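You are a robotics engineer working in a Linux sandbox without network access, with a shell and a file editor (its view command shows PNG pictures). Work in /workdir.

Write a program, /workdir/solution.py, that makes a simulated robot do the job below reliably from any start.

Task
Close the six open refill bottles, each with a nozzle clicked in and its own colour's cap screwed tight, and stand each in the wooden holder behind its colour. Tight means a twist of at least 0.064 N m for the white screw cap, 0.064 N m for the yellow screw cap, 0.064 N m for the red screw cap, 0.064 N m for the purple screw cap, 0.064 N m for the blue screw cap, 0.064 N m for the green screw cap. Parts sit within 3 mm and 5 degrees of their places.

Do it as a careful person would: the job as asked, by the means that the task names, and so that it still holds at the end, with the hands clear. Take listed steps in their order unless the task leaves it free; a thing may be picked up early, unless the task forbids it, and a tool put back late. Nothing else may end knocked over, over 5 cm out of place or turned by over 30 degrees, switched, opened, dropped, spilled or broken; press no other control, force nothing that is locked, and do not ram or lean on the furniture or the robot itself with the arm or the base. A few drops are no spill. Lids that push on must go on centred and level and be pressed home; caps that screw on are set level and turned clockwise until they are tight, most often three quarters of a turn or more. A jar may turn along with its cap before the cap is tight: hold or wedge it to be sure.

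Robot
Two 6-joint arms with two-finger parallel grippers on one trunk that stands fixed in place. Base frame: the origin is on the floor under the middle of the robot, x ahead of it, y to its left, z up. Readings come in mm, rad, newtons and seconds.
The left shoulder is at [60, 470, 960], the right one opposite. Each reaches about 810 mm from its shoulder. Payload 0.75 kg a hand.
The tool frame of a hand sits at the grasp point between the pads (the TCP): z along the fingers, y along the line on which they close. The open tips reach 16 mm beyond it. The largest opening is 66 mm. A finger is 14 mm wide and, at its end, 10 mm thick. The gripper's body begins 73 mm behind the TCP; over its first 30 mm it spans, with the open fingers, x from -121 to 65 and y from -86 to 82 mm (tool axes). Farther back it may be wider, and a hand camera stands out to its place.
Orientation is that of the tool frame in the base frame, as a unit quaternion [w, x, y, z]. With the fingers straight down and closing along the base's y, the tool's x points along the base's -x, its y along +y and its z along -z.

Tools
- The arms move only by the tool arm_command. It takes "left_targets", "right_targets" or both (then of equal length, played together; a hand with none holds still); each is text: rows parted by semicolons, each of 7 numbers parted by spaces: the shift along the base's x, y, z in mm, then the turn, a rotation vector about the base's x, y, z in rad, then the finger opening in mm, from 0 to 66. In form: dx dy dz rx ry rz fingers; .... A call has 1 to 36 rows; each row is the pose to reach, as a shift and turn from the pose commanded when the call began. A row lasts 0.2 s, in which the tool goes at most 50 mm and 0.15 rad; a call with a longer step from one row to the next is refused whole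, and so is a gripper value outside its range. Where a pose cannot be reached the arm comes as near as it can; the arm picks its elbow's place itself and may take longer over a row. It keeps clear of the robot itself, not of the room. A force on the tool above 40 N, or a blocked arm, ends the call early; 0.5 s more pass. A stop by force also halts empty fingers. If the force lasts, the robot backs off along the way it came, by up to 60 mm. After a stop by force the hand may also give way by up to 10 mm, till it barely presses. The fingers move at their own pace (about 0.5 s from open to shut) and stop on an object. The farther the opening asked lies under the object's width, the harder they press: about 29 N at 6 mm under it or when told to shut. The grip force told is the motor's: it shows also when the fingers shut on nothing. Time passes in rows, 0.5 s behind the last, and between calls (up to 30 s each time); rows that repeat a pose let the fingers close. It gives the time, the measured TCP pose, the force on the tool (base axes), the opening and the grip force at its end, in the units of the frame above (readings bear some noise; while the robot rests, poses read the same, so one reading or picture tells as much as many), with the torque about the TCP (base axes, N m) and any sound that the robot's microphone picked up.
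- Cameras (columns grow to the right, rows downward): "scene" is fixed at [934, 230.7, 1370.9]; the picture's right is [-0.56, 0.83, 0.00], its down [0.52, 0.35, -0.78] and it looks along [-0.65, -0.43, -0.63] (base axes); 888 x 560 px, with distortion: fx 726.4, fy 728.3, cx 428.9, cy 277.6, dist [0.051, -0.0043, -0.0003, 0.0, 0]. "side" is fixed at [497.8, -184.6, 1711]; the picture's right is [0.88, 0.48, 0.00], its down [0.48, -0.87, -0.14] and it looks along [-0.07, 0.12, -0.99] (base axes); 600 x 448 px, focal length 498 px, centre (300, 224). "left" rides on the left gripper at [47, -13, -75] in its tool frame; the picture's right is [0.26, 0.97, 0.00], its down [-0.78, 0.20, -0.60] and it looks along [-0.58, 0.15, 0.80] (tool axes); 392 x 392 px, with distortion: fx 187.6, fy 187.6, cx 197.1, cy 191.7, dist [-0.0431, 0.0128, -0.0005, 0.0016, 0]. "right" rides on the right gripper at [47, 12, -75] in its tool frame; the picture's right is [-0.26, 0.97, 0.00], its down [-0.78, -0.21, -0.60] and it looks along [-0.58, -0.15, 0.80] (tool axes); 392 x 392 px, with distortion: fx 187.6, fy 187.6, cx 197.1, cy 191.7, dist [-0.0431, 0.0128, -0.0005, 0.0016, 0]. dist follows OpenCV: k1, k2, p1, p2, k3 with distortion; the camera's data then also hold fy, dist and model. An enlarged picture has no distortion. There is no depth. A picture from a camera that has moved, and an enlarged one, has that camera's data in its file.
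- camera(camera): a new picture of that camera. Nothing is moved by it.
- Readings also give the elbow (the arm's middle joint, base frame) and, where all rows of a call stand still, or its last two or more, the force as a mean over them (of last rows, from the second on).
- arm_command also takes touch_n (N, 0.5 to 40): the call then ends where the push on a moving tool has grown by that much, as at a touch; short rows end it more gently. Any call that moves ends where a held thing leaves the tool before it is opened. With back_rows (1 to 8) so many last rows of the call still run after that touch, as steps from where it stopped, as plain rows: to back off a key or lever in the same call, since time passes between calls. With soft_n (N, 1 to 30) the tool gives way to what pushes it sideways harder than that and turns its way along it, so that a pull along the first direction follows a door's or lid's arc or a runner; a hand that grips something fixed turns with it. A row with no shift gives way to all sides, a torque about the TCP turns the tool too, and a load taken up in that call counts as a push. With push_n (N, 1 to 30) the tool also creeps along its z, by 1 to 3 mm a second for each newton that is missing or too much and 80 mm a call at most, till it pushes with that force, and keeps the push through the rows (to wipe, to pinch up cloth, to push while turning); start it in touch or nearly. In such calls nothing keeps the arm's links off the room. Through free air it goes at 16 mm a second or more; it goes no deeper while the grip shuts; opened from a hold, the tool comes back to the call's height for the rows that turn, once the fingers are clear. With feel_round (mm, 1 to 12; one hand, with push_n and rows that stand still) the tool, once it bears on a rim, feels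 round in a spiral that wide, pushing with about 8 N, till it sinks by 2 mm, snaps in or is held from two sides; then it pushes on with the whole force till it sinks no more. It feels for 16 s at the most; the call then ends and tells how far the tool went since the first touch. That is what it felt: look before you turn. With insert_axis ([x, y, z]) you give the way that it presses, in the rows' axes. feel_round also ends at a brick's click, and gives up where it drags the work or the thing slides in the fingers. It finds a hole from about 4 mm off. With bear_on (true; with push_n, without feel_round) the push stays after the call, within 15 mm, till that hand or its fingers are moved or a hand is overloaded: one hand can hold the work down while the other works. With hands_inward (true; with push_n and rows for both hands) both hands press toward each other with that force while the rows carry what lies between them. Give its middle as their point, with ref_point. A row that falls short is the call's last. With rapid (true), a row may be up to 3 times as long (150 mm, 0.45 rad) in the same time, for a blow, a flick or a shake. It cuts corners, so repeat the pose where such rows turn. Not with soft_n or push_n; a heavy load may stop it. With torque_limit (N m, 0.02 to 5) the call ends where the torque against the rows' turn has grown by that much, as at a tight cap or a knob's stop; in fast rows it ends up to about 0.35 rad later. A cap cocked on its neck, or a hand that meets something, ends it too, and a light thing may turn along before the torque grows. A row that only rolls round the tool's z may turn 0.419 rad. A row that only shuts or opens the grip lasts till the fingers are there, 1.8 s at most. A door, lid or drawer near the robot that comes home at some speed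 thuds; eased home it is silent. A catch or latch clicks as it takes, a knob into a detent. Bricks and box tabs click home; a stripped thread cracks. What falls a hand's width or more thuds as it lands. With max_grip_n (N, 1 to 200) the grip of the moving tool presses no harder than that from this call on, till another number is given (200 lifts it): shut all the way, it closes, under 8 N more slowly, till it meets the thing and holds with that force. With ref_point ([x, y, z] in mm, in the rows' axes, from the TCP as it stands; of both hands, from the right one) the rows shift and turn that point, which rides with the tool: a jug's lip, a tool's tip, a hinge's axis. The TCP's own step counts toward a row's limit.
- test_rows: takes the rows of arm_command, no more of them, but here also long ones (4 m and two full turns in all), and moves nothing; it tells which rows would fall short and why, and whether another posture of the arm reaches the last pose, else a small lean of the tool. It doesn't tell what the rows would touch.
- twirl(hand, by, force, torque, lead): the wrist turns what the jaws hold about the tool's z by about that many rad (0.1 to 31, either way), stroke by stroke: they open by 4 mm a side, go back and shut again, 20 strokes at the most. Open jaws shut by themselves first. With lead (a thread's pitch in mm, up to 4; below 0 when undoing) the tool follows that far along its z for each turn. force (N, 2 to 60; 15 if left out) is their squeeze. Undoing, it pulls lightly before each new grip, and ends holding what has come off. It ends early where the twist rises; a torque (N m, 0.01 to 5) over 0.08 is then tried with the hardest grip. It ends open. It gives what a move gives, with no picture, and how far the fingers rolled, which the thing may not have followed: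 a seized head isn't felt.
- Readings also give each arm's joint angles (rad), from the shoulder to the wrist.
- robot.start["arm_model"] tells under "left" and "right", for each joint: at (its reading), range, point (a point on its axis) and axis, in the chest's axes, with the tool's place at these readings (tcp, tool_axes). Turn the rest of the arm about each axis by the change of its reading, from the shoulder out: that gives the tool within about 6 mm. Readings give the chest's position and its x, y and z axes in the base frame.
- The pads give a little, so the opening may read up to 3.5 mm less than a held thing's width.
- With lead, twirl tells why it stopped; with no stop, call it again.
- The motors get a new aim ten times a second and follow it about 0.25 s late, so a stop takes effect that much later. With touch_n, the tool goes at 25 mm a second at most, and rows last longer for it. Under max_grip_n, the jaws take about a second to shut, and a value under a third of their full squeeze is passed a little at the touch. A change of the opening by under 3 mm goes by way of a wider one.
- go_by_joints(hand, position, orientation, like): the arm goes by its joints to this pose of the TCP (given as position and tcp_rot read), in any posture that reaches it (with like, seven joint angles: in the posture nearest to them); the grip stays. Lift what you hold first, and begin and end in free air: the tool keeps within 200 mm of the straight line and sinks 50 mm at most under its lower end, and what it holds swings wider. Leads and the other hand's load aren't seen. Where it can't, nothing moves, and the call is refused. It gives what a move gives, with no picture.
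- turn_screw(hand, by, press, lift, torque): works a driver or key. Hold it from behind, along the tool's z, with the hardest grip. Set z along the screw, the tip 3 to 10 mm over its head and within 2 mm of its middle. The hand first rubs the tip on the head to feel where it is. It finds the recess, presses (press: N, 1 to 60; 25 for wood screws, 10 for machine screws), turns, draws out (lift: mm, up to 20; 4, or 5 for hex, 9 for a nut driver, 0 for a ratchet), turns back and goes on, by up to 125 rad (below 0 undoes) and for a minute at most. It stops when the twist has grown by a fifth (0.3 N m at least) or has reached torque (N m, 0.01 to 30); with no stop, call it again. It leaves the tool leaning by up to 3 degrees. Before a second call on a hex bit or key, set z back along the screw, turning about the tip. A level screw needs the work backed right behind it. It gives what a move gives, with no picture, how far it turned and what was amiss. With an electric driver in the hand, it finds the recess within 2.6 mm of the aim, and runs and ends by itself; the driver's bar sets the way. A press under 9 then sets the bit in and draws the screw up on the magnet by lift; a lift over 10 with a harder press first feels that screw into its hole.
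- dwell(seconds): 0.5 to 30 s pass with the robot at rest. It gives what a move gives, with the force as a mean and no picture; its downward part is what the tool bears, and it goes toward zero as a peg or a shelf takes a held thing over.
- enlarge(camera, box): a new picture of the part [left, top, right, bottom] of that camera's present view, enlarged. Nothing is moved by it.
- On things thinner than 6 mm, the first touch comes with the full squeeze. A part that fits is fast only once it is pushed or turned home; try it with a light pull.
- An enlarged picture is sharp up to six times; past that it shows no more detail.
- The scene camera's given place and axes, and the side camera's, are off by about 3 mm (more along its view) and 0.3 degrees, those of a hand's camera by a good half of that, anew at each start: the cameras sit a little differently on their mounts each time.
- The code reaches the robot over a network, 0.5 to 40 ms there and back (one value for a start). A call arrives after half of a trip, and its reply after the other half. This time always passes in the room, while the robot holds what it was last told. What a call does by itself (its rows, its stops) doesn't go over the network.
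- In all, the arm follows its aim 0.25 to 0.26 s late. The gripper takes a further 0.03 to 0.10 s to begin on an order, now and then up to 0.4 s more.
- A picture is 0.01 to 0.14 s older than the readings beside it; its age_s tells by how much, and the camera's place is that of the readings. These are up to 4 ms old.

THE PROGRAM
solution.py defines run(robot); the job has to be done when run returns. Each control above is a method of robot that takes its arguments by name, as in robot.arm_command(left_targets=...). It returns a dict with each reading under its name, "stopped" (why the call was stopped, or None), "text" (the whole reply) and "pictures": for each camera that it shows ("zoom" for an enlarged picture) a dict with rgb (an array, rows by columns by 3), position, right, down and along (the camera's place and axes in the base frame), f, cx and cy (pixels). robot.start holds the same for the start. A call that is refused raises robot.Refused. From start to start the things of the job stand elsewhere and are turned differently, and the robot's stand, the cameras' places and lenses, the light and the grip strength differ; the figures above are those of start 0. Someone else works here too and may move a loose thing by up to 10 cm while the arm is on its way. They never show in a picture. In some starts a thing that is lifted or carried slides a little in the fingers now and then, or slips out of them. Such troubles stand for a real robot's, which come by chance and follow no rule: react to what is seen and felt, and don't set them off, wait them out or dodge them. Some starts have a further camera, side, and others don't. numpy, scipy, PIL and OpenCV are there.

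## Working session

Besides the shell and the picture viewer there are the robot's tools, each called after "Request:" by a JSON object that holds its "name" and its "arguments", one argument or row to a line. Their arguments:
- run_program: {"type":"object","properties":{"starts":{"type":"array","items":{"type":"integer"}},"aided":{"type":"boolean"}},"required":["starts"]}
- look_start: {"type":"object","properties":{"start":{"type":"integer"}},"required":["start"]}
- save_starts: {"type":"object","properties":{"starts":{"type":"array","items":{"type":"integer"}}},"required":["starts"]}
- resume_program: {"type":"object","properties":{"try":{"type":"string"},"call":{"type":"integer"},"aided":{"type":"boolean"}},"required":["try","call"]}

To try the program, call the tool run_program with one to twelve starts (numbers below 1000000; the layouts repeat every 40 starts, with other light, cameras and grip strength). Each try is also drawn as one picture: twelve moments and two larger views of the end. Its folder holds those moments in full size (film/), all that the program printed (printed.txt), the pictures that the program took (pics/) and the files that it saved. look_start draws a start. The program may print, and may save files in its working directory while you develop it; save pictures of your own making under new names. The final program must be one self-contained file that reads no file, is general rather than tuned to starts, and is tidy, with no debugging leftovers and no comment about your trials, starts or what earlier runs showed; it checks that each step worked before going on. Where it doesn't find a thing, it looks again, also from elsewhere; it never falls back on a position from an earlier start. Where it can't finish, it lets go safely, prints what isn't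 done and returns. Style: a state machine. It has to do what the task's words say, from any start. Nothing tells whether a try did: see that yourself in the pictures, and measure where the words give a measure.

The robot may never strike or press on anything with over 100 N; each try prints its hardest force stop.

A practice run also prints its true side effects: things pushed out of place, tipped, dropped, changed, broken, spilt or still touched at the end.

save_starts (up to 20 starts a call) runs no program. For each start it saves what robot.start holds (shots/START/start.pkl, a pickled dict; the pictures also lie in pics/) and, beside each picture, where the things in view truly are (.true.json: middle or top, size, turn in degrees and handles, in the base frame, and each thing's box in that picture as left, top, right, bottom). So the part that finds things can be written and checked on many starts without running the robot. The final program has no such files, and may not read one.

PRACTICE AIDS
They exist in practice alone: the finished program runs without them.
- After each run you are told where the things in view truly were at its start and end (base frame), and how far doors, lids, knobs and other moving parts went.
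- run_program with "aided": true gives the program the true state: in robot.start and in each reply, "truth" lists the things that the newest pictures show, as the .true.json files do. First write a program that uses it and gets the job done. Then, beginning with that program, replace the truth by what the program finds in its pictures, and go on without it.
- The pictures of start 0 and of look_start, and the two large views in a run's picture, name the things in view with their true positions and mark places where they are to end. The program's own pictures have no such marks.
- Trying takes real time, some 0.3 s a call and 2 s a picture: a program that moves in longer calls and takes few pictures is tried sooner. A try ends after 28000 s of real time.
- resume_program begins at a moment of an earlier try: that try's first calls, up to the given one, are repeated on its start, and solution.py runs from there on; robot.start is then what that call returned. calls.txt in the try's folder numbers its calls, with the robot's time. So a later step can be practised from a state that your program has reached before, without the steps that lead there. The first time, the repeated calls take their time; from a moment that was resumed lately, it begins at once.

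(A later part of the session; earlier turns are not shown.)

Request:
{"name": "run_program", "arguments": {
  "starts": [104,106,107,108],
  "aided": true
}}

```text
start 104: the program ran to its end; ended at 315 s after 179 calls; force stops 0; side effects: none; picture: runs/039_start104/film.png
truly, at the start (base frame, mm): wooden bottle holder middle [513.0, 44.0, 762.0], turned -90.0 degrees; white refill bottle middle [498.0, -144.0, 785.0], turned -72.0 degrees; yellow refill bottle middle [447.0, 118.0, 785.0], turned -96.0 degrees; red refill bottle middle [429.0, -208.0, 785.0], turned -122.0 degrees; purple refill bottle middle [428.0, 47.0, 785.0], turned -79.0 degrees; blue refill bottle middle [432.0, -82.0, 785.0], turned -178.0 degrees; green refill bottle middle [437.0, -29.0, 785.0], turned -81.0 degrees; dropper nozzle middle [483.0, -201.0, 770.0], turned -87.0 degrees; white screw cap middle [376.0, 52.0, 770.0], turned -138.0 degrees; dropper nozzle middle [485.0, -235.0, 770.0], turned -87.0 degrees; yellow screw cap middle [366.0, -163.0, 770.0], turned -97.0 degrees; dropper nozzle middle [487.0, -269.0, 770.0], turned -87.0 degrees; red screw cap middle [448.0, 199.0, 770.0], turned -112.0 degrees; dropper nozzle middle [517.0, -200.0, 770.0], turned -87.0 degrees; purple screw cap middle [369.0, -236.0, 770.0], turned 116.0 degrees; dropper nozzle middle [519.0, -234.0, 770.0], turned -87.0 degrees
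truly, at the end (base frame, mm): wooden bottle holder middle [513.0, 44.0, 762.0], turned -90.0 degrees; white refill bottle middle [435.0, 5.0, 785.0], turned -83.0 degrees; yellow refill bottle middle [447.0, 118.0, 785.0], turned -96.0 degrees; red refill bottle middle [469.0, -69.0, 785.0], turned -170.0 degrees; purple refill bottle middle [428.0, 47.0, 785.0], turned -79.0 degrees; blue refill bottle middle [432.0, -82.0, 785.0], turned -178.0 degrees; green refill bottle middle [447.0, -32.0, 785.0], turned -93.0 degrees; dropper nozzle middle [483.0, -201.0, 770.0], turned -87.0 degrees; white screw cap middle [376.0, 52.0, 770.0], turned -138.0 degrees; dropper nozzle middle [485.0, -235.0, 770.0], turned -87.0 degrees; yellow screw cap middle [366.0, -163.0, 770.0], turned -97.0 degrees; dropper nozzle middle [487.0, -269.0, 770.0], turned -87.0 degrees; red screw cap middle [448.0, 199.0, 770.0], turned -112.0 degrees; dropper nozzle middle [517.0, -200.0, 770.0], turned -87.0 degrees; purple screw cap middle [479.0, -128.0, 770.0], turned 57.0 degrees; dropper nozzle middle [519.0, -234.0, 770.0], turned -87.0 degrees

start 106: the program ran to its end; ended at 303 s after 189 calls; force stops 0; side effects: none; picture: runs/039_start106/film.png
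truly, at the start (base frame, mm): wooden bottle holder middle [542.0, -73.0, 762.0], turned -90.0 degrees; white refill bottle middle [481.0, -191.0, 785.0], turned -79.0 degrees; yellow refill bottle middle [454.0, 29.0, 785.0], turned -85.0 degrees; red refill bottle middle [445.0, -300.0, 785.0], turned -112.0 degrees; purple refill bottle middle [435.0, -58.0, 785.0], turned 122.0 degrees; blue refill bottle middle [453.0, -241.0, 785.0], turned -103.0 degrees; green refill bottle middle [433.0, -133.0, 785.0], turned -75.0 degrees; dropper nozzle middle [508.0, -267.0, 770.0], turned -96.0 degrees; white screw cap middle [383.0, -42.0, 770.0], turned -79.0 degrees; dropper nozzle middle [504.0, -301.0, 770.0], turned -96.0 degrees; yellow screw cap middle [375.0, -249.0, 770.0], turned -122.0 degrees; dropper nozzle middle [501.0, -335.0, 770.0], turned -96.0 degrees; red screw cap middle [388.0, 38.0, 770.0], turned -75.0 degrees; dropper nozzle middle [542.0, -270.0, 770.0], turned -96.0 degrees; purple screw cap middle [388.0, -335.0, 770.0], turned -117.0 degrees; dropper nozzle middle [538.0, -304.0, 770.0], turned -96.0 degrees
truly, at the end (base frame, mm): wooden bottle holder middle [541.0, -74.0, 762.0], turned -91.0 degrees; white refill bottle middle [481.0, -191.0, 785.0], turned -79.0 degrees; yellow refill bottle middle [454.0, 29.0, 785.0], turned -85.0 degrees; red refill bottle middle [464.0, -95.0, 785.0], turned -100.0 degrees; purple refill bottle middle [435.0, -58.0, 785.0], turned 122.0 degrees; blue refill bottle middle [475.0, -140.0, 785.0], turned -91.0 degrees; green refill bottle middle [498.0, -61.0, 785.0], turned -74.0 degrees; dropper nozzle middle [508.0, -267.0, 770.0], turned -96.0 degrees; white screw cap middle [383.0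, -42.0, 770.0], turned -79.0 degrees; dropper nozzle middle [504.0, -301.0, 770.0], turned -96.0 degrees; yellow screw cap middle [410.0, -267.0, 770.0], turned -86.0 degrees; dropper nozzle middle [501.0, -335.0, 770.0], turned -96.0 degrees; red screw cap middle [388.0, 38.0, 770.0], turned -75.0 degrees; dropper nozzle middle [542.0, -270.0, 770.0], turned -96.0 degrees; purple screw cap middle [388.0, -335.0, 770.0], turned -117.0 degrees; dropper nozzle middle [538.0, -304.0, 770.0], turned -96.0 degrees

start 107: the program ran to its end; ended at 624 s after 348 calls; force stops 0; side effects: none; picture: runs/039_start107/film.png
truly, at the start (base frame, mm): wooden bottle holder middle [426.0, 58.0, 762.0], turned -90.0 degrees; white refill bottle middle [351.0, -41.0, 785.0], turned -170.0 degrees; yellow refill bottle middle [359.0, 156.0, 785.0], turned -61.0 degrees; red refill bottle middle [357.0, -209.0, 785.0], turned -12.0 degrees; purple refill bottle middle [355.0, 89.0, 785.0], turned -83.0 degrees; blue refill bottle middle [350.0, -116.0, 785.0], turned -119.0 degrees; green refill bottle middle [355.0, 22.0, 785.0], turned -90.0 degrees; dropper nozzle middle [408.0, -151.0, 770.0], turned -88.0 degrees; white screw cap middle [278.0, 106.0, 770.0], turned 168.0 degrees; dropper nozzle middle [409.0, -185.0, 770.0], turned -88.0 degrees; yellow screw cap middle [273.0, -108.0, 770.0], turned -78.0 degrees; dropper nozzle middle [410.0, -219.0, 770.0], turned -88.0 degrees; red screw cap middle [370.0, 275.0, 770.0], turned -55.0 degrees; dropper nozzle middle [442.0, -150.0, 770.0], turned -88.0 degrees; purple screw cap middle [258.0, -178.0, 770.0], turned -72.0 degrees; dropper nozzle middle [443.0, -184.0, 770.0], turned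 -88.0 degrees
truly, at the end (base frame, mm): wooden bottle holder middle [426.0, 58.0, 762.0], turned -90.0 degrees; white refill bottle middle [351.0, -41.0, 785.0], turned -170.0 degrees; yellow refill bottle middle [347.0, 367.0, 785.0], turned 6.0 degrees; red refill bottle middle [357.0, -209.0, 785.0], turned -12.0 degrees; purple refill bottle middle [416.0, 344.0, 785.0], turned -155.0 degrees; blue refill bottle middle [350.0, -116.0, 785.0], turned -119.0 degrees; green refill bottle middle [385.0, 18.0, 785.0], turned -103.0 degrees; dropper nozzle middle [408.0, -151.0, 770.0], turned -88.0 degrees; white screw cap middle [278.0, 106.0, 770.0], turned 168.0 degrees; dropper nozzle middle [409.0, -185.0, 770.0], turned -88.0 degrees; yellow screw cap middle [273.0, -108.0, 770.0], turned -78.0 degrees; dropper nozzle middle [410.0, -219.0, 770.0], turned -88.0 degrees; red screw cap middle [439.0, 254.0, 770.0], turned 114.0 degrees; dropper nozzle middle [442.0, -150.0, 770.0], turned -88.0 degrees; purple screw cap middle [258.0, -178.0, 770.0], turned -72.0 degrees; dropper nozzle middle [443.0, -184.0, 770.0], turned -88.0 degrees
113 Trouble: there is no bench under the purple bottle.
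154 Trouble: the fingers did not close properly on the purple bottle.
167 Trouble: the fingers did not close properly on the purple bottle.

start 108: the program ran to its end; ended at 389 s after 225 calls; force stops 0; side effects: none; picture: runs/039_start108/film.png
truly, at the start (base frame, mm): wooden bottle holder middle [474.0, -63.0, 762.0], turned -83.0 degrees; white refill bottle middle [379.0, -181.0, 785.0], turned -100.0 degrees; yellow refill bottle middle [377.0, 50.0, 785.0], turned 85.0 degrees; red refill bottle middle [366.0, -346.0, 785.0], turned -94.0 degrees; purple refill bottle middle [394.0, -28.0, 785.0], turned -99.0 degrees; blue refill bottle middle [402.0, -272.0, 785.0], turned -107.0 degrees; green refill bottle middle [367.0, -80.0, 785.0], turned -79.0 degrees; dropper nozzle middle [453.0, -274.0, 770.0], turned -90.0 degrees; white screw cap middle [311.0, -51.0, 770.0], turned -91.0 degrees; dropper nozzle middle [453.0, -308.0, 770.0], turned -90.0 degrees; yellow screw cap middle [308.0, -235.0, 770.0], turned -86.0 degrees; dropper nozzle middle [453.0, -342.0, 770.0], turned -90.0 degrees; red screw cap middle [313.0, 34.0, 770.0], turned -114.0 degrees; dropper nozzle middle [487.0, -274.0, 770.0], turned -90.0 degrees; purple screw cap middle [314.0, -317.0, 770.0], turned 29.0 degrees; dropper nozzle middle [487.0, -308.0, 770.0], turned -90.0 degrees
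truly, at the end (base frame, mm): wooden bottle holder middle [474.0, -63.0, 762.0], turned -83.0 degrees; white refill bottle middle [379.0, -181.0, 785.0], turned -100.0 degrees; yellow refill bottle middle [437.0, 168.0, 785.0], turned -34.0 degrees; red refill bottle middle [436.0, -105.0, 764.0], turned -175.0 degrees; purple refill bottle middle [394.0, -28.0, 785.0], turned -99.0 degrees; blue refill bottle middle [397.0, 33.0, 785.0], turned -144.0 degrees; green refill bottle middle [367.0, -80.0, 785.0], turned -79.0 degrees; dropper nozzle middle [453.0, -274.0, 770.0], turned -90.0 degrees; white screw cap middle [348.0, -1.0, 770.0], turned -66.0 degrees; dropper nozzle middle [453.0, -308.0, 770.0], turned -90.0 degrees; yellow screw cap middle [308.0, -235.0, 770.0], turned -86.0 degrees; dropper nozzle middle [453.0, -342.0, 770.0], turned -90.0 degrees; red screw cap middle [313.0, 34.0, 770.0], turned -114.0 degrees; dropper nozzle middle [487.0, -274.0, 770.0], turned -90.0 degrees; purple screw cap middle [314.0, -317.0, 770.0], turned 29.0 degrees; dropper nozzle middle [487.0, -308.0, 770.0], turned -90.0 degrees
```

```bash
cd /workdir; for s in 104 106 107 108; do echo == $s; grep -E "^(DROP|FOUND|RESULT|BLOCKED|SETUP|SKIP|GRIP|PRINT)" runs/039_start$s/trace.txt | cut -c1-190; done
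```

```text
== 104
SETUP failed the right arm cannot reach that far
DROP purple cap -20 32 [491.51 -73.15 783.34]
FOUND purple cap True [491.29 -73.38 774.45] lean 0 in holder frame [ -20.49 -113.21   44.7 ] axis [-0.01 -0.01  1.  ] pC:[0.8 4.5 -0.6]t0/0
GRIP Grip(low=4.0, depth=9.0, opening=44.0, width=24.5)
RESULT purple cap True [ 478.4  -132.34  750.  ] lean 0 pC:[0.6 4.3 -0.1]t0/0
SETUP failed the right arm cannot reach that far
SETUP failed the right arm cannot reach that far
== 106
SETUP failed the right arm cannot reach that far
DROP yellow cap 6 32 [ 549.73 -184.19  784.01]
FOUND yellow cap True [ 549.45 -184.81  756.  ] lean 0 in holder frame [   6.06 -113.32   26.26] axis [ 0. -0.  1.] yC:[-1.5 -1.2 -0.1]t0/0
GRIP Grip(low=30.0, depth=3.0, opening=34.0, width=12.9)
RESULT yellow cap True [ 412.38 -265.58  750.01] lean 0 yC:[-2.4 -1.4 -0.1]t0/0
SETUP failed the right arm cannot reach that far
SETUP failed the right arm cannot reach that far
== 107
DROP purple bottle -77 1 [347.4   84.34 760.93]
FOUND purple bottle True [347.05  83.67 760.39] lean 59 in holder frame [-45.36  18.96  28.65] axis [ 0.85 -0.13  0.52] pB:[4.3 -2.3 0.5]t59/59
GRIP Grip(low=58.5, depth=5.0, opening=34.0, width=14.0)
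PRINT Trouble: there is no bench under the purple bottle.
GRIP Grip(low=58.5, depth=5.0, opening=34.0, width=14.0)
PRINT Trouble: the fingers did not close properly on the purple bottle.
GRIP Grip(low=58.5, depth=5.0, opening=34.0, width=14.0)
PRINT Trouble: the fingers did not close properly on the purple bottle.
GRIP Grip(low=58.5, depth=5.0, opening=34.0, width=14.0)
RESULT purple bottle True [412.25 346.21 750.  ] lean 0 pB:[3.7 -2.2 -0.0]t0/0
DROP red cap 6 32 [428.66  36.62 782.5 ]
FOUND red cap True [429.21  36.77 756.01] lean 0 in holder frame [  7.05 -23.38  26.3 ] axis [-0. -0.  1.] rC:[3.8 -1.8 -0.1]t0/0
GRIP Grip(low=30.0, depth=3.0, opening=34.0, width=12.9)
RESULT red cap True [435.57 256.47 749.99] lean 0 rC:[3.4 -2.5 -0.1]t0/0
SETUP failed the left arm cannot reach that far
DROP yellow bottle -65 1 [359.04 172.13 762.4 ]
FOUND yellow bottle True [261.01 284.23 764.02] lean 91 in holder frame [-133.01  244.14   13.5 ] axis [ 0.82  0.58 -0.02] yB:[4.4 -2.4 0.6]t90/91
GRIP Grip(low=58.5, depth=5.0, opening=34.0, width=14.0)
RESULT yellow bottle True [343.63 369.2  750.04] lean 0 yB:[3.4 -2.2 -0.0]t0/0
== 108
DROP yellow bottle -77 1 [383.85  39.26 762.44]
FOUND yellow bottle True [382.51  38.44 760.31] lean 59 in holder frame [-45.8  107.19  28.59] axis [ 0.85 -0.06  0.52] yB:[3.7 -1.7 0.4]t59/59
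GRIP Grip(low=58.5, depth=5.0, opening=34.0, width=14.0)
RESULT yellow bottle True [433.84 169.06 750.01] lean 0 yB:[3.2 -1.1 -0.0]t0/0
DROP white cap -20 32 [453.3  -86.8  781.03]
FOUND white cap True [452.86 -86.91 774.06] lean 0 in holder frame [-20.21 -22.84  44.22] axis [0. 0. 1.] wC:[3.1 -1.1 -0.2]t0/0
GRIP Grip(low=4.0, depth=9.0, opening=44.0, width=24.5)
RESULT white cap True [344.43   0.39 749.98] lean 0 wC:[3.6 -1.4 -0.1]t0/0
DROP red bottle -42.5 1 [ 436.35 -141.33  761.57]
FOUND red bottle True [ 436.12 -138.89  763.99] lean 90 in holder frame [-42.03 -37.47  13.92] axis [ 0.02  1.   -0.  ] rB:[3.2 -1.0 0.1]t90/90
BLOCKED there is no way to carry the red bottle to its place
BLOCKED there is no way to carry the red bottle to its place
BLOCKED there is no way to carry the red bottle to its place
RESULT red bottle True [ 436.12 -138.89  763.99] lean 90 rB:[3.2 -1.0 0.1]t90/90
SETUP failed the right arm cannot reach that far
```

```bash
cd /workdir && ls && cat solution.py && wc -l src/*.py dev/sol.py && ls -t runs 2>/dev/null | head
```

```text
dev
pics
runs
shots
solution.py
src
start0
view
import sys; sys.path.insert(0,'/workdir/dev')
from x39 import run
   181 src/p1_geometry.py
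   150 src/p2_shapes.py
   158 src/p3_belief.py
   223 src/p3c_views.py
   186 src/p4_arm.py
   215 src/p5_sight.py
   216 src/p6_find.py
   333 src/p7_plan.py
   336 src/p8_hands.py
   325 src/p9_job.py
  2323 dev/sol.py
  4646 total
039_start107
039_start108
039_start106
039_start104
038_start100
038_start95
038_start102
038_start103
038_start99
038_start94
```

```bash
cd /workdir && cat dev/hz.py dev/build.py dev/ed.py
```

```text
"""development harness: logs, checkpoints, replay"""
import sys,pickle,time,json,os,gzip,glob,traceback,copyreg
sys.path.insert(0,'/workdir/dev')
import sol
from sol import *
np.set_printoptions(precision=2,suppress=True,linewidth=220)
class Rec:
    def __init__(s,robot):
        s._r=robot; s.start=robot.start; s.Refused=robot.Refused; s.n=0; s.last=robot.start; s.f=open('log.pk','wb'); s.truth={}; s.note(robot.start)
    def note(s,r):
        if 'truth' in r: s.tr=r['truth']
    def __getattr__(s,n):
        f=getattr(s._r,n)
        def g(**kw):
            s.n+=1
            try: r=f(**kw)
            except s.Refused as e:
                pickle.dump((s.n,n,kw,str(e)),s.f); s.f.flush(); T('REFUSED',e); raise
            q=dict(r)
            if 'pictures' in q: q['pictures']={k:{a:b for a,b in p.items() if a!='rgb'} for k,p in q['pictures'].items()}
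            pickle.dump((s.n,n,kw,q),s.f); s.f.flush(); s.note(r)
            if 'clock' in r:
                s.last=r; x=extra(r)
                if x or r.get('stopped'): T('   !',s.n,r.get('stopped'),x)
            return r
        return g
def extra(r): return [l for l in r['text'].split('\n') if l.strip() and not l.startswith(('left_','right_','clock','chest')) and 'allow' not in l and not l.startswith('truth')][:3]
def calls(run):
    out={}
    with open(rundir(run)+'/log.pk','rb') as f:
        while True:
            try: c=pickle.load(f)
            except Exception: return out
            out[c[0]]=c
def rundir(run): return glob.glob('/workdir/runs/%03d_start%s'%(int(str(run).split('_')[0]),(str(run).split('_')+['*'])[1]))[0]
_FILES={}
def picfile(run,n):
    if run not in _FILES:
        fs=sorted((f for f in glob.glob(rundir(run)+'/pics/*.png') if int(os.path.basename(f).split('_')[0])),key=lambda f:int(os.path.basename(f).split('_')[0]))
        ns=[k for k,c in calls(run).items() if c[1] in('camera','enlarge') and not isinstance(c[3],str)]
        _FILES[run]=dict(zip(ns[::-1],fs[::-1]))
    return _FILES[run][n]
def picture(run,c):
    r=dict(c[3]); r['pictures']={k:dict(p,rgb=cv2.imread(picfile(run,c[0]))[...,::-1].copy()) for k,p in r['pictures'].items()}
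    return r
class Done(BaseException): pass
class Replay:
    class Refused(Exception): pass
    def __init__(s,run,stop=1e9): s.run=run; s.c=calls(run); s.n=0; s.stop=stop; s.last={'clock':0}; s.tr=[]
    def __getattr__(s,n):
        def g(**kw):
            if n=='dwell' and s.c.get(s.n+1,[0,0])[1]!='dwell':
                return next(s.c[k][3] for k in range(s.n,0,-1) if 'left_position' in s.c[k][3])
            s.n+=1
            if s.n>s.stop or s.n not in s.c: raise Done()
            c=s.c[s.n]
            if c[1]!=n: print('DIVERGED at',s.n,n,'logged',c[1]); raise Done()
            if isinstance(c[3],str): raise s.Refused(c[3])
            r=picture(s.run,c) if c[3].get('pictures') else c[3]
            if 'truth' in r: s.tr=r['truth']
            if 'clock' in r: s.last=r
            return r
        return g
def _bare(d): v=View.__new__(View); v.__dict__.update(d); return v
class _P(pickle.Pickler):
    def persistent_id(s,o):
        if isinstance(o,(Rec,Replay)): return 'robot'
        if isinstance(o,(Lathe,Rack,Fitting)):
            for k,v in vars(sol).items():
                if v is o: return k
    def reducer_override(s,o):
        if isinstance(o,View): return _bare,({k:v for k,v in vars(o).items() if k not in('rgb','smooth','layers')},)
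        return NotImplemented
class _U(pickle.Unpickler):
    def persistent_load(s,i): return s.robot if i=='robot' else getattr(sol,i)
def save(job,robot):
    os.makedirs('ck',exist_ok=True); p='ck/%04d.gz'%robot.n
    if not os.path.exists(p):
        with gzip.open(p,'wb',1) as f: _P(f).dump(job)
def load(run,n,robot):
    u=_U(gzip.open(rundir(run)+'/ck/%04d.gz'%n)); u.robot=robot; robot.n=n; job=u.load()
    for t in [*job.world.things,*job.world.caps.values()]:
        for k in ('shaky','clicked'): vars(t).setdefault(k,False)
    vars(job.planner).setdefault('gap',2.5)
    for a in job.world.arms.values(): vars(a).setdefault('reached',a.joints); vars(a).setdefault('fresh',True)
    return job
def cks(run): return sorted(int(os.path.basename(p)[:4]) for p in glob.glob(rundir(run)+'/ck/*.gz'))
OUT=[None]
def T(*a):
    if OUT[0]: print(*a,file=OUT[0],flush=True)
def tag(t): return (t.colour[0]+t.kind[0].upper()) if t.kind in('bottle','cap') else t.kind[0].upper()
def true_of(robot,t):
    """true centre minus believed centre, true tilt, true yaw"""
    c=[x for x in getattr(robot,'tr',[]) if t.kind in x['name'].split()[-1] and (t.kind in('nozzle','holder') or x['name'].startswith(t.colour))]
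    if not c: return None
    mid=place(t.pose(),Z*{'bottle':35,'cap':20.1,'nozzle':15.3,'holder':12}[t.kind])
    x=min(c,key=lambda x:norm(np.array(x['centre'])-mid)); return np.array(x['centre'])-mid,x['tilt'],x['yaw']
def err(robot,t):
    e=true_of(robot,t) if 'tr' in vars(robot) else None
    return '' if e is None or (t.kind=='nozzle' and norm(e[0])>25) else '%s:[%.1f %.1f %.1f]t%d/%.0f'%(tag(t),*e[0],e[1],np.degrees(t.lean()))
HOOK=[None]
def wrap(cls,name,before=None,after=None):
    f=getattr(cls,name)
    def g(s,*a,**k):
        if before: before(s,*a,**k)
        r=f(s,*a,**k)
        if after: after(s,r,*a,**k)
        return r
    g.__name__=name; setattr(cls,name,g)
def _obs(W,fits,view,things=None):
    cam=[k for k,c in W.cameras.items() if c is view.camera][0]
    T('    pic',W.robot.n,cam,'f%.0f'%view.focal[0],' '.join('%s%d%s'%(tag(t.thing),round(f*100),'' if t.share>.6 else '~') for t,f in fits.items()))
    if HOOK[0]: HOOK[0](W,view,fits)
wrap(World,'observe',after=_obs)
wrap(Hands,'peer',after=lambda s,r,arm,things,*a:T('   peer',*[err(s.world.robot,t) for t in things],*(['local',t.local()[0],np.degrees(t.local()[1][:2,2])] if (t:=things[0]).parent else [])))
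def _bear(s,r,arm,thing,point,sink,force=None,roll=0,**k): T('   bear',s.world.robot.n,'F',force,'off',thing.pose()[0]-point,'lean %.1f'%np.degrees(thing.lean()),'f',arm.force,'mz',arm.moment[2],'w',arm.width,'q5 %.2f'%arm.joints[5])
wrap(Hands,'bear',after=_bear)
def _settle(s,r,pose,tol,**k): g=gap(s.pose(),pose); T('   settle',s.robot.n,g[:3],np.degrees(g[3:]),'fz',s.force[2])
wrap(Arm,'settle',after=_settle)
wrap(Arm,'grip',after=lambda s,r,o,**k:T('   grip',s.robot.n,o,'w',s.width,s.squeeze))
wrap(Hands,'sink',after=lambda s,r,arm,thing,goal,mark,off:T('   sink',s.world.robot.n,mark,r,thing.pose()[0]-goal.origin(),'f',arm.force))
def _stroke(s,r,b,c):
    R=s.world.robot; a,k=(true_of(R,t) if 'tr' in vars(R) else None for t in(b,c))
    T('  stroke',r,'h %.2f'%c.local()[0][2],'rel yaw',(k[2]-a[2])%360 if a and k else None,'mz',np.array(MZ)); MZ.clear()
MZ=[]
wrap(Hands,'bear',after=lambda s,r,arm,thing,point,sink,force=None,roll=0:MZ.append(arm.moment[2]) if roll else None)
wrap(Hands,'stroke',after=_stroke)
def _take(s,thing,st,*a): T('  take',thing,st.arm.side,'at',thing.pose()[0].round(),'tilt %.0f'%np.degrees(np.arccos(min(1,-st.pose[1][2,2]))),'q',st.arm.solve(st.pose),'cost %.1f'%st.cost)
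wrap(Hands,'take',before=_take)
wrap(Hands,'put',before=lambda s,thing,goal:T('  put',thing,'to',goal.carrier,goal.origin().round()))
def report(job):
    R=job.robot; T('  world',' '.join((err(R,t) or tag(t))+('' if t.seen else '?')+'w%d'%len(t.witnesses) for t in job.world.things))
    for a in job.world.arms.values(): T('  arm',a.side,a.belief.mean[a.errors][:6]*1000,a.belief.mean[a.errors][6:9],'mount',a.belief.mean[a.camera.part][:3])
def drive(job,robot,until=None,ck=True):
    t0=time.time(); real=sol.__dict__.get('print',print)
    def both(*a): T('PRINT',*a); (print(robot.n,*a) if ck else None)
    sol.print=both
    try:
        while job.state:
            name=job.state.__name__
            if ck: save(job,robot)
            if until and until(job): break
            if name!='choose': T('== %d %s %s t=%.0f real=%.0f cpu=%.0f'%(robot.n,name,job.step,robot.last['clock'],time.time()-t0,time.process_time()))
            job.advance()
            if name in('survey','search'): report(job)
    except Done: pass
    except Exception: T(traceback.format_exc()); raise
    T('END',robot.n,'real=%.0f cpu=%.0f'%(time.time()-t0,time.process_time()))
def make(resume=None,until=None,prep=None,blind=False):
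    def run(robot):
        robot=Rec(robot); OUT[0]=open('trace.txt','w')
        if blind and not resume and int(robot.start['left_position'][0])%2:
            robot.start=dict(robot.start,pictures={k:v for k,v in robot.start['pictures'].items() if k!='side'})
        T('CAMS',list(robot.start.get('pictures',())))
        job=load(*resume,robot) if resume else Job(robot)
        if resume: job.state=getattr(job,job.state.__name__)
        if prep: prep(job)
        drive(job,robot,until)
    return run
def draw(W,view,s=2,fits=None):
    im=cv2.resize(view.rgb[...,::-1],None,fx=s,fy=s,interpolation=cv2.INTER_CUBIC)
    for t in (fits or {t:None for t in W.traces(view,W.placed())}):
        for u in t.pixels(): cv2.circle(im,tuple(np.round(((u+0.5)*s-0.5)*8).astype(int).tolist()),6,(255,0,255),-1,cv2.LINE_AA,3)
        if fits: cv2.putText(im,'%s%.0f'%(tag(t.thing),fits[t]*100),tuple((t.pixels().mean(0)*s).astype(int).tolist()),0,0.45,(0,255,255),1)
    cv2.putText(im,str(W.robot.n),(4,16),0,0.6,(0,0,255),2)
    return im
def tile(ims,cols,out,scale=1):
    h=max(i.shape[0] for i in ims);w=max(i.shape[1] for i in ims);rows=(len(ims)+cols-1)//cols
    S=np.zeros((rows*h,cols*w,3),np.uint8)
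    for k,i in enumerate(ims): S[k//cols*h:k//cols*h+i.shape[0],k%cols*w:k%cols*w+i.shape[1]]=i
    if scale!=1: S=cv2.resize(S,None,fx=scale,fy=scale,interpolation=cv2.INTER_AREA)
    cv2.imwrite(out,S,[cv2.IMWRITE_JPEG_QUALITY,90])
def replay(run,pics,verbose=False,height=560,cols=3):
    """draws the fits in the given pictures, replaying from the checkpoint before each"""
    ims=[]; OUT[0]=sys.stdout if verbose else None
    def hook(W,view,fits):
        if W.robot.n in want: shots[W.robot.n]=draw(W,view,height/view.size[1],fits)
    HOOK[0]=hook; groups={}; shots={}
    for p in pics: groups.setdefault(max(c for c in cks(run) if c<p),[]).append(p)
    for c,want in groups.items():
        R=Replay(run,max(want)); job=load(run,c,R); drive(job,R,ck=False)
    ims=[shots[k][:,max(0,(shots[k].shape[1]-height)//2):][:,:height] if len(shots)>2 else shots[k] for k in sorted(shots)]
    if ims: tile(ims,min(cols,len(ims)),'/workdir/view/a.jpg')
    return job
if __name__=='__main__':
    replay(sys.argv[1],[int(a) for a in sys.argv[2:] if a.isdigit()],'-v' in sys.argv,900 if '-b' in sys.argv else 520)
import glob
s=''.join(open(f).read() for f in sorted(glob.glob('/workdir/src/p*.py')))
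open('/workdir/dev/sol.py','w').write(s.rstrip('\n')+'\n')
import glob
def sub(old,new,count=1):
    hits=[f for f in sorted(glob.glob('/workdir/src/p*.py')) if old in open(f).read()]
    assert len(hits)==1,(hits,old)
    s=open(hits[0]).read(); assert count==0 or s.count(old)==count,(s.count(old),old); open(hits[0],'w').write(s.replace(old,new))
def between(a,b,new):
    hits=[f for f in sorted(glob.glob('/workdir/src/p*.py')) if a in open(f).read()]
    assert len(hits)==1,(hits,a)
    s=open(hits[0]).read(); i=s.index(a); j=s.index(b,i+1) if b else len(s); open(hits[0],'w').write(s[:i]+new+s[j:])
def build(): exec(open('/workdir/dev/build.py').read())
```

```bash
cd /workdir && cat src/p1_geometry.py src/p2_shapes.py src/p3_belief.py
```

```text
import collections
import contextlib
import itertools

import cv2
import numpy as np
from scipy.optimize import linear_sum_assignment
from scipy.spatial import ConvexHull
from scipy.spatial.transform import Rotation

# ---------------------------------------------------------------------------
# Geometry. Lengths are in mm, angles in rad; a pose is (position, axes).
# ---------------------------------------------------------------------------

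X, Y, Z = np.eye(3)
DOWN = np.diag([-1.0, 1.0, -1.0])
TABLE = 750.0


def unit(v):
    return v / np.maximum(np.linalg.norm(v, axis=-1, keepdims=True), 1e-12)


def norm(v):
    return np.linalg.norm(v, axis=-1)


def turn(vector):
    """Rotation matrix of a rotation vector."""
    return cv2.Rodrigues(np.array(vector, float))[0]


def turn_of(axes):
    """Rotation vector of a rotation matrix."""
    return Rotation.from_matrix(axes).as_rotvec()


def swing(start, end):
    """The least rotation that takes one direction to another."""
    normal = np.cross(start, end)
    if norm(normal) < 1e-9:
        normal = np.cross(start, [0.6, 0.8, 0.1]) * 1e-9
    return turn(unit(normal) * np.arctan2(norm(normal), start @ end))


def compose(outer, inner):
    return outer[0] + (outer[1] @ inner[0][..., None])[..., 0], outer[1] @ inner[1]


def invert(pose):
    return -pose[1].T @ pose[0], pose[1].T


def place(pose, points):
    return points @ pose[1].T + pose[0]


def gap(pose, origin):
    """Shift and turn that lead from origin to pose."""
    return np.r_[pose[0] - origin[0], turn_of(pose[1] @ origin[1].T)]


def shifted(pose, shift):
    return pose[0] + shift, pose[1]


def corners(xs, ys, zs):
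    return np.array(list(itertools.product(xs, ys, zs)), float)


class Block:
    """A convex body, given by its corners."""

    def __init__(self, points):
        self.points = np.array(points, float)
        self.middle = self.points.mean(0)
        self.extent = norm(self.points - self.middle).max()
        self.planes = np.unique(ConvexHull(self.points).equations.round(5), axis=0)

    def distance(self, points):
        return (points @ self.planes[:, :3].T + self.planes[:, 3]).max(-1)

    def hides(self, points, eye, margin):
        """Which of the points does the body, grown by margin, hide from the eye?"""
        near = self.planes[:, :3] @ eye + self.planes[:, 3] - margin
        rate = (points - eye) @ self.planes[:, :3].T
        cross = -near / np.where(abs(rate) < 1e-9, 1e-9, rate)
        enter = np.where(rate < 0, cross, 0).max(-1)
        return enter < np.where(rate < 0, 1, cross).min(-1).clip(max=1)


# ---------------------------------------------------------------------------
# The robot's build. Joint angles of the left arm are mirrored to the right's.
# ---------------------------------------------------------------------------

SIDES = ("left", "right")
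SHOULDER = {"left": np.array([60.0, 470.0, 960.0]), "right": np.array([60.0, -470.0, 960.0])}
JOINT_SIGN = {"left": np.array([-1, 1, 1, -1, 1, -1]), "right": np.ones(6)}
JOINT_AXES = (Z, Y, Y, Z, Y, Z)
LINKS = np.array([[0, 0, 0], [59.55, 0, 300], [0, 0, 300], [0, 0, 0], [0, 0, 0], [0, 0, 199.7]])
JOINT_LOW = np.array([-3.05, -1.81, 0.28, -2.2, 0.12, -3.05])
JOINT_HIGH = np.array([3.05, 1.3, 3.1, 2.2, 2.2, 3.05])
MASSES = ((1, 0.8, (20, 0, 210)), (2, 0.8, (0, 0, 120)), (3, 0.41, (0, 0, -50)),
          (4, 0.115, (0, 0, 45)), (5, 0.6, (-12, 0, 95)))
OPEN = 66.0

BLADE = Block([[8.5, 0, 15], [-1.7, 0, 15], [8.5, 2, 15], [-1.7, 2, 15],
               [19, 5.5, -39], [19, 24, -39], [-21, 5.5, -39], [-21, 24, -39]])
KNUCKLE = Block([[19, 5.5, -38], [19, 25, -38], [-21, 5.5, -38], [-21, 25, -38],
                 [26, 6.5, -48], [26, 28, -48], [-28, 6.5, -54], [-28, 28, -54],
                 [26, 7, -58], [26, 28, -58], [-19, 8, -73], [-19, 28, -73],
                 [19, 8, -68], [19, 28, -68]])
PALM = (Block(corners((-30, 30), (-86, 86), (-103, -73))),
        Block(corners((-121, -30), (-35, 35), (-150, -80))),
        Block(corners((-35, 35), (-45, 45), (-230, -103))))
LENS = Block(corners((30, 66), (-31, 31), (-103, -70)))
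UPPER_ARM = Block(corners((-35, 75), (-45, 45), (-40, 330)))
FOREARM = Block(corners((-30, 30), (-45, 45), (-30, 330)))
BASE = Block(corners((-300, 182), (-620, 620), (765, 835)))


def chain(side, joints):
    """Poses of the six links, and of the tool."""
    poses, point, axes = [], SHOULDER[side], np.eye(3)
    for angle, axis, link in zip(joints, JOINT_AXES, LINKS):
        axes = axes @ turn(axis * angle)
        poses.append((point, axes))
        point = point + axes @ link
    return poses + [(point, axes)]


def forward(side, joints):
    return chain(side, joints)[-1]


def jacobian(side, joints):
    """Shift and turn of the tool for each joint's turn."""
    *links, (tool, _) = chain(side, joints)
    axes = np.array([link[1] @ axis for link, axis in zip(links, JOINT_AXES)])
    return np.c_[np.cross(axes, tool - np.array([link[0] for link in links])), axes].T


def inverse(side, pose):
    """Joint angles for one or many tool poses, with the elbow up; NaN out of reach."""
    wrist = pose[0] - pose[1] @ LINKS[5] - SHOULDER[side]
    upper, fore = norm(LINKS[1]), norm(LINKS[2])
    kink = np.arctan2(LINKS[1, 0], LINKS[1, 2])
    cosine = (norm(wrist) ** 2 - upper ** 2 - fore ** 2) / (2 * upper * fore)
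    bend = np.arccos(np.where(abs(cosine) > 1, np.nan, cosine))
    lean = (np.arctan2(norm(wrist[..., :2]), wrist[..., 2]) - kink
            - np.arctan2(fore * np.sin(bend), upper + fore * cosine))
    out, pitch = unit(wrist * [1, 1, 0]), (lean + bend + kink)[..., None]
    rest = np.stack([out * np.cos(pitch) - Z * np.sin(pitch), np.cross(Z, out),
                     out * np.sin(pitch) + Z * np.cos(pitch)], -2) @ pose[1]
    return np.stack([np.arctan2(out[..., 1], out[..., 0]), lean, bend + kink,
                     np.arctan2(rest[..., 1, 2], rest[..., 0, 2]), np.arccos(np.clip(rest[..., 2, 2], -1, 1)),
                     np.arctan2(rest[..., 2, 1], -rest[..., 2, 0])], -1)


def gravity_torque(side, joints):
    links = chain(side, joints)
    torque = np.zeros(6)
    for index, mass, centre in MASSES:
        point = place(links[index], np.array(centre, float))
        for joint in range(1, index + 1):
            origin, axes = links[joint]
            axis, lever = axes @ JOINT_AXES[joint], point - origin
            torque[joint] += 9.81e-3 * mass * (lever[0] * axis[1] - lever[1] * axis[0])
    return torque


def finger_parts(opening):
    """The fingers' bodies, each with its (mirrored) pose in the tool frame."""
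    return [(block, (Y * sign * opening / 2, np.diag([1.0, sign, 1.0])))
            for sign in (-1, 1) for block in (BLADE, KNUCKLE)]


def hand_parts(opening):
    return finger_parts(opening) + [(block, (np.zeros(3), np.eye(3))) for block in PALM]


# ---------------------------------------------------------------------------
# The shapes of the job's things. Each stands on its origin, z up.
# ---------------------------------------------------------------------------

class Lathe:
    """A solid of revolution: (radius, height) pairs from foot to top.

    Rings are further edges seen from above; slant is how far its top dips when it lies.
    """

    def __init__(self, profile, rings=(), slant=0.0):
        self.profile = np.array(profile, float)
        self.rings, self.slant = rings, slant
        self.radius, self.top = self.profile.max(0)
        self.middle = Z * (self.profile[0, 1] + self.top) / 2
        self.extent = np.hypot(self.radius, self.top - self.middle[2])
        self.heights = np.maximum.accumulate(self.profile[:, 1]) + np.arange(len(profile)) * 1e-6

    def radius_at(self, height):
        return np.interp(height, self.heights, self.profile[:, 0], 0, 0)

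    def lowest(self, pose):
        """The height of its lowest point at a pose."""
        axis = pose[1][:, 2]
        return pose[0][2] + (self.profile @ [-norm(axis[:2]), axis[2]]).min()

    def lying(self, heading):
        """The pose in which it lies on the table, with its middle over the origin."""
        axes = turn(Z * heading) @ turn(Y * (np.pi / 2 + self.slant))
        pose = -axes @ self.middle, axes
        return shifted(pose, Z * (TABLE - self.lowest(pose)))

    def hides(self, points, eye, margin=-0.25):
        """Which of the points does the solid, grown by margin, hide from the eye?"""
        rays = unit(eye - points)
        nearest = ((self.middle - points) * rays).sum(1)
        steps = (nearest[:, None] + np.linspace(-1, 1, 48) * self.extent).clip(min=0.8)
        probes = points[:, None] + rays[:, None] * steps[..., None]
        height = probes[..., 2]
        within = np.hypot(probes[..., 0], probes[..., 1]) < self.radius_at(height) + margin
        return (within & (height > self.heights[0] + 0.25) & (height < self.top - 0.25)).any(1)

    def outline(self, eye, step):
        """Points, tangents and outward normals of the edges that the eye sees."""
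        profile, away, bearing = self.profile, norm(eye[:2]) + 1e-6, np.arctan2(eye[1], eye[0])
        runs = np.diff(profile, axis=0)
        along = unit(runs)
        normals = np.c_[along[:, 1], -along[:, 0]]
        rows = []

        def add(at, angles, tangent, normal):
            rows.append(np.column_stack(np.broadcast_arrays(at[0], at[1], angles, *tangent, *normal)))

        def circle(radius):
            count = max(8, int(2 * np.pi * radius / step))
            return (np.arange(count) + 0.5) * 2 * np.pi / count

        for i, (radius, height) in enumerate(profile[:-1]):
            if normals[i, 0] > 1e-3:
                cosine = (radius - normals[i, 1] * (eye[2] - height) / normals[i, 0]) / away
                if abs(cosine) < 1:
                    count = max(1, round(norm(runs[i]) / step))
                    at = profile[i] + np.outer((np.arange(count) + 0.5) / count, runs[i])
                    for sign in (-1, 1):
                        add(at.T, sign * np.arccos(cosine), (*along[i], 0), normals[i])
            if i and along[i - 1] @ normals[i] > 0:
                angles = circle(radius)
                facing = [n[0] * (away * np.cos(angles) - radius) + n[1] * (eye[2] - height) > 0
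                          for n in normals[i - 1:i + 1]]
                add(profile[i], angles[facing[0] != facing[1]], (0, 0, 1), normals[i - 1] + normals[i])
        for ring in self.rings:
            if eye[2] > ring[1]:
                add(ring, circle(ring[0]), (0, 0, 1), (-1, 0))
        radius, height, angle, out, up, around, normal_out, normal_up = np.concatenate(rows).T
        radial = np.c_[np.cos(angle + bearing), np.sin(angle + bearing), 0 * angle]
        points = radial * radius[:, None] + np.outer(height, Z)
        tangents = radial * out[:, None] + np.outer(up, Z) + np.cross(Z, radial) * around[:, None]
        normals = radial * normal_out[:, None] + np.outer(normal_up, Z)
        seen = ~self.hides(points, eye)
        return points[seen], tangents[seen], normals[seen]

    def balls(self):
        """Centres and radii of balls that fill the solid, for clearance checks."""
        heights = np.arange(self.heights[0] + 2, self.top, 3.0)
        radii = np.minimum(self.radius_at(heights), self.top - heights + 1)
        return np.outer(heights, Z), radii


class Rack:
    """The holder: x points from its labels to its holes, y along it."""
    half = np.array([27.0, 138.0, 0.0])
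    top = 24.0
    floor = 6.0
    holes = np.c_[np.full(6, 6.0), (np.arange(6) - 2.5) * 45, np.full(6, 24.0)]
    hole_radius = 16.2
    labels = holes - X * 25.1
    label_half = np.array([5.6, 15.0, 0.0])
    middle = Z * 12
    extent = 142.0
    block = Block(corners((-27, 27), (-138, 138), (0, 24)))

    def hides(self, points, eye, margin=-0.25):
        """Which of the points does it hide from the eye? What stands in a hole shows through its mouth."""
        exits = points + (eye - points) * ((self.top - points[:, 2:]) / (eye[2] - points[:, 2:])).clip(0, 1)
        inside = [norm((at[:, None] - self.holes)[..., :2]) < self.hole_radius - 1 for at in (points, exits)]
        return self.block.hides(points, eye, margin) & ~(inside[0] & inside[1]).any(1)

    def outline(self, eye, step):
        """Points, tangents and normals of the rims of the top, the labels and the holes."""
        rows = []
        for centre, half in [(Z * self.top, self.half)] + [(at, self.label_half) for at in self.labels]:
            for normal, tangent in ((X, Y), (-X, Y), (Y, X), (-Y, X)):
                length = half @ tangent - 1.5
                for run in np.linspace(-length, length, max(2, int(length / step))):
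                    rows.append([centre + normal * half + tangent * run, tangent, normal])
        for angle in np.linspace(0, 2 * np.pi, max(12, int(80 / step)), endpoint=False):
            radial = np.array([np.cos(angle), np.sin(angle), 0])
            rows += [[hole + radial * self.hole_radius, np.cross(Z, radial), -radial] for hole in self.holes]
        return np.array(rows).transpose(1, 0, 2)

    def balls(self):
        centres = corners(np.linspace(-23, 23, 7), np.linspace(-134, 134, 35), (20,))
        return centres, np.full(len(centres), 4.5)


BODY = [[0, 0], [12, 0], [13.4, 0.7], [14, 2], [14, 49.3], [13.4, 52.5], [11, 54.9], [8, 55.9], [7.45, 56.5]]
NECK = [[7.45, 70]]
PLUG = [[0, 0], [4.4, 0], [5.5, 2.5], [5.5, 7.9]]
SPOUT = [[7.3, 7.9], [7.3, 9.4], [6.0, 9.5], [6.0, 18.2], [2.45, 22.5], [1.3, 30.8], [0, 30.8]]
SHELL = [[12.3, 0], [13.3, 1.2], [13.2, 5], [12.7, 5.5], [12.3, 22], [11.2, 24.5], [6.9, 30],
         [6.2, 36], [4.9, 39], [0, 40.3]]
MOUTH = 70.0
NOZZLE_SEAT = MOUTH - PLUG[-1][1]
CAP_REST, CAP_SEAT, PITCH = 62.0, 56.0, 3.0
NOZZLE_FOOT = TABLE + 5.4


def raised(profile, height):
    return [[radius, z + height] for radius, z in profile]


BOTTLE = Lathe(BODY + NECK + [[0, MOUTH]], rings=[(5.6, MOUTH), BODY[-1]])
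NOZZLE = Lathe(PLUG + SPOUT, slant=0.14)
RACKED_NOZZLE = Lathe([[0, PLUG[-1][1]]] + SPOUT)
CAP = Lathe([[0, 0]] + SHELL, slant=0.05)
PLUGGED_BOTTLE = Lathe(BODY + NECK + raised(SPOUT[1:], NOZZLE_SEAT), rings=[BODY[-1]])
CLOSED_BOTTLE = Lathe(BODY[:-1] + raised(SHELL, CAP_SEAT))
HOLDER = Rack()


# ---------------------------------------------------------------------------
# What is known of the world: one Kalman filter over the arms' reading errors,
# the cameras' mounts and the poses of the things, fed by outlines in pictures.
# ---------------------------------------------------------------------------

class Belief:
    """The filter's mean and covariance, handed out in slices."""

    def __init__(self):
        self.mean, self.cov = np.zeros(0), np.zeros((0, 0))

    def claim(self, count):
        start = len(self.mean)
        self.mean, self.cov = np.pad(self.mean, (0, count)), np.pad(self.cov, (0, count))
        return slice(start, start + count)

    def restart(self, part, sigma):
        self.mean[part] = self.cov[part] = self.cov[:, part] = 0
        self.loosen(part, sigma)

    def loosen(self, part, sigma):
        self.cov[part, part] += np.diag(np.square(sigma))

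    def copy(self):
        return self.mean.copy(), self.cov.copy()

    def restore(self, copy):
        self.mean, self.cov = (array.copy() for array in copy)

    def fade(self, part, sigma, keep):
        self.mean[part] *= keep
        self.cov[part] *= keep
        self.cov[:, part] *= keep
        self.loosen(part, np.multiply(sigma, np.sqrt(1 - keep ** 2)))


def spread(shift, angle):
    return np.r_[np.broadcast_to(shift, 3), np.broadcast_to(angle, 3)]


def carried(slope, lever):
    """The slope of a pose, carried over to a point that is fixed to it."""
    return np.r_[slope[:3] + np.cross(slope[3:].T, lever).T, slope[3:]]


class Frame:
    """An uncertain pose, in the base frame or riding on a parent."""

    def __init__(self, belief, pose, sigma, parent=None):
        self.belief, self.part = belief, belief.claim(6)
        self.restart(pose, sigma, parent)

    def restart(self, pose, sigma, parent=None):
        self.origin, self.parent = pose, parent
        self.belief.restart(self.part, sigma)

    def local(self):
        error = self.belief.mean[self.part]
        return self.origin[0] + error[:3], turn(error[3:]) @ self.origin[1]

    def pose(self):
        return compose(self.parent.pose(), self.local()) if self.parent else self.local()

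    def slope(self):
        """How the pose in the base frame changes with the filter's state."""
        slope, axes = np.zeros((6, len(self.belief.mean))), np.eye(3)
        if self.parent:
            axes = self.parent.pose()[1]
            slope = carried(self.parent.slope(), axes @ self.local()[0])
        slope[:, self.part] = np.kron(np.eye(2), axes)
        return slope

    def hand_over(self, parent, sigma):
        """From now on ride on another parent (None: rest in the room)."""
        belief, pose, slope = self.belief, self.pose(), self.slope()
        if parent:
            outer = parent.pose()
            slope = np.kron(np.eye(2), outer[1].T) @ (slope - carried(parent.slope(), pose[0] - outer[0]))
            pose = compose(invert(outer), pose)
        cross = slope @ belief.cov
        belief.cov[self.part], belief.cov[:, self.part] = cross, cross.T
        belief.cov[self.part, self.part] = cross @ slope.T
        belief.mean[self.part] = 0
        belief.loosen(self.part, sigma)
        self.origin, self.parent = pose, parent


class Thing(Frame):
    """A part of the job: placed once it has been found, and seen until pictures lack it."""

    def __init__(self, belief, kind, colour, shape):
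        super().__init__(belief, (np.zeros(3), np.eye(3)), np.zeros(6))
        self.kind, self.colour, self.shape = kind, colour, shape
        self.placed = self.seen = self.shaky = self.clicked = False
        self.witnesses, self.misses, self.grip = [], 0, None

    def __str__(self):
        return self.kind if self.kind in ("nozzle", "holder") else f"{self.colour} {self.kind}"

    def middle(self):
        return place(self.pose(), self.shape.middle)

    def whole(self):
        """Its shape with nothing of it sunk in the tray."""
        return NOZZLE if self.shape is RACKED_NOZZLE else self.shape

    def lean(self):
        return np.arccos(np.clip(self.pose()[1][2, 2], -1, 1))

    def lies(self):
        return self.lean() > 0.7

    def held(self):
        return isinstance(self.parent, Arm)

    def play(self):
        """How far it may have been nudged, or have slid in the fingers; only a shaky hold lets it swing."""
        if self.held() and self.shaky:
            return spread([2.5, 0.2, 2.5], [0.01, 0.07, 0.01])
        if self.held():
            return spread(0.3 + 2.2 * abs(self.local()[1][:, 2]), [0.005, 0.015, 0.005])
        if self.parent:
            return spread([1.5, 1.5, 0.5] if self.kind == "bottle" else [0.3, 0.3, 1.5], [0.02, 0.02, 0])
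        if self.lies():
            return spread(3, [0.08, 0.08, 0.15])
        return spread([3, 3, 0], [0, 0, 0.015 * (self.kind == "holder")])

    def turn_up(self, pose, sigma):
        """It has been found anew, by itself on the bench."""
        self.restart(pose, sigma)
        self.placed = self.seen = True
        self.witnesses, self.misses = [], 0

    def loosen(self, sigma):
        self.belief.loosen(self.part, sigma)

    def unsettle(self, camera, guess=None):
        """It is not quite where a camera should see it; only a hand's own camera sees a slide for sure."""
        if guess:
            self.belief.mean[self.part] = gap(guess, self.origin)
        if self.held() and camera is not self.parent.camera:
            self.belief.loosen(self.parent.slack, 2.5 * SLACK)
            self.loosen(0.4 * self.play())
        else:
            self.loosen(self.play())

    def confirm(self, eye):
        """A picture from this place shows it where it is thought to be."""
        self.seen, self.misses = True, 0
        if all(unit(eye - self.middle()) @ way < 0.96 for way in self.witnesses):
            self.witnesses.append(unit(eye - self.middle()))

    def miss(self):
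        """A picture that should show it does not."""
        self.misses += 1
        self.seen &= self.misses < min(2, len(self.witnesses))
```

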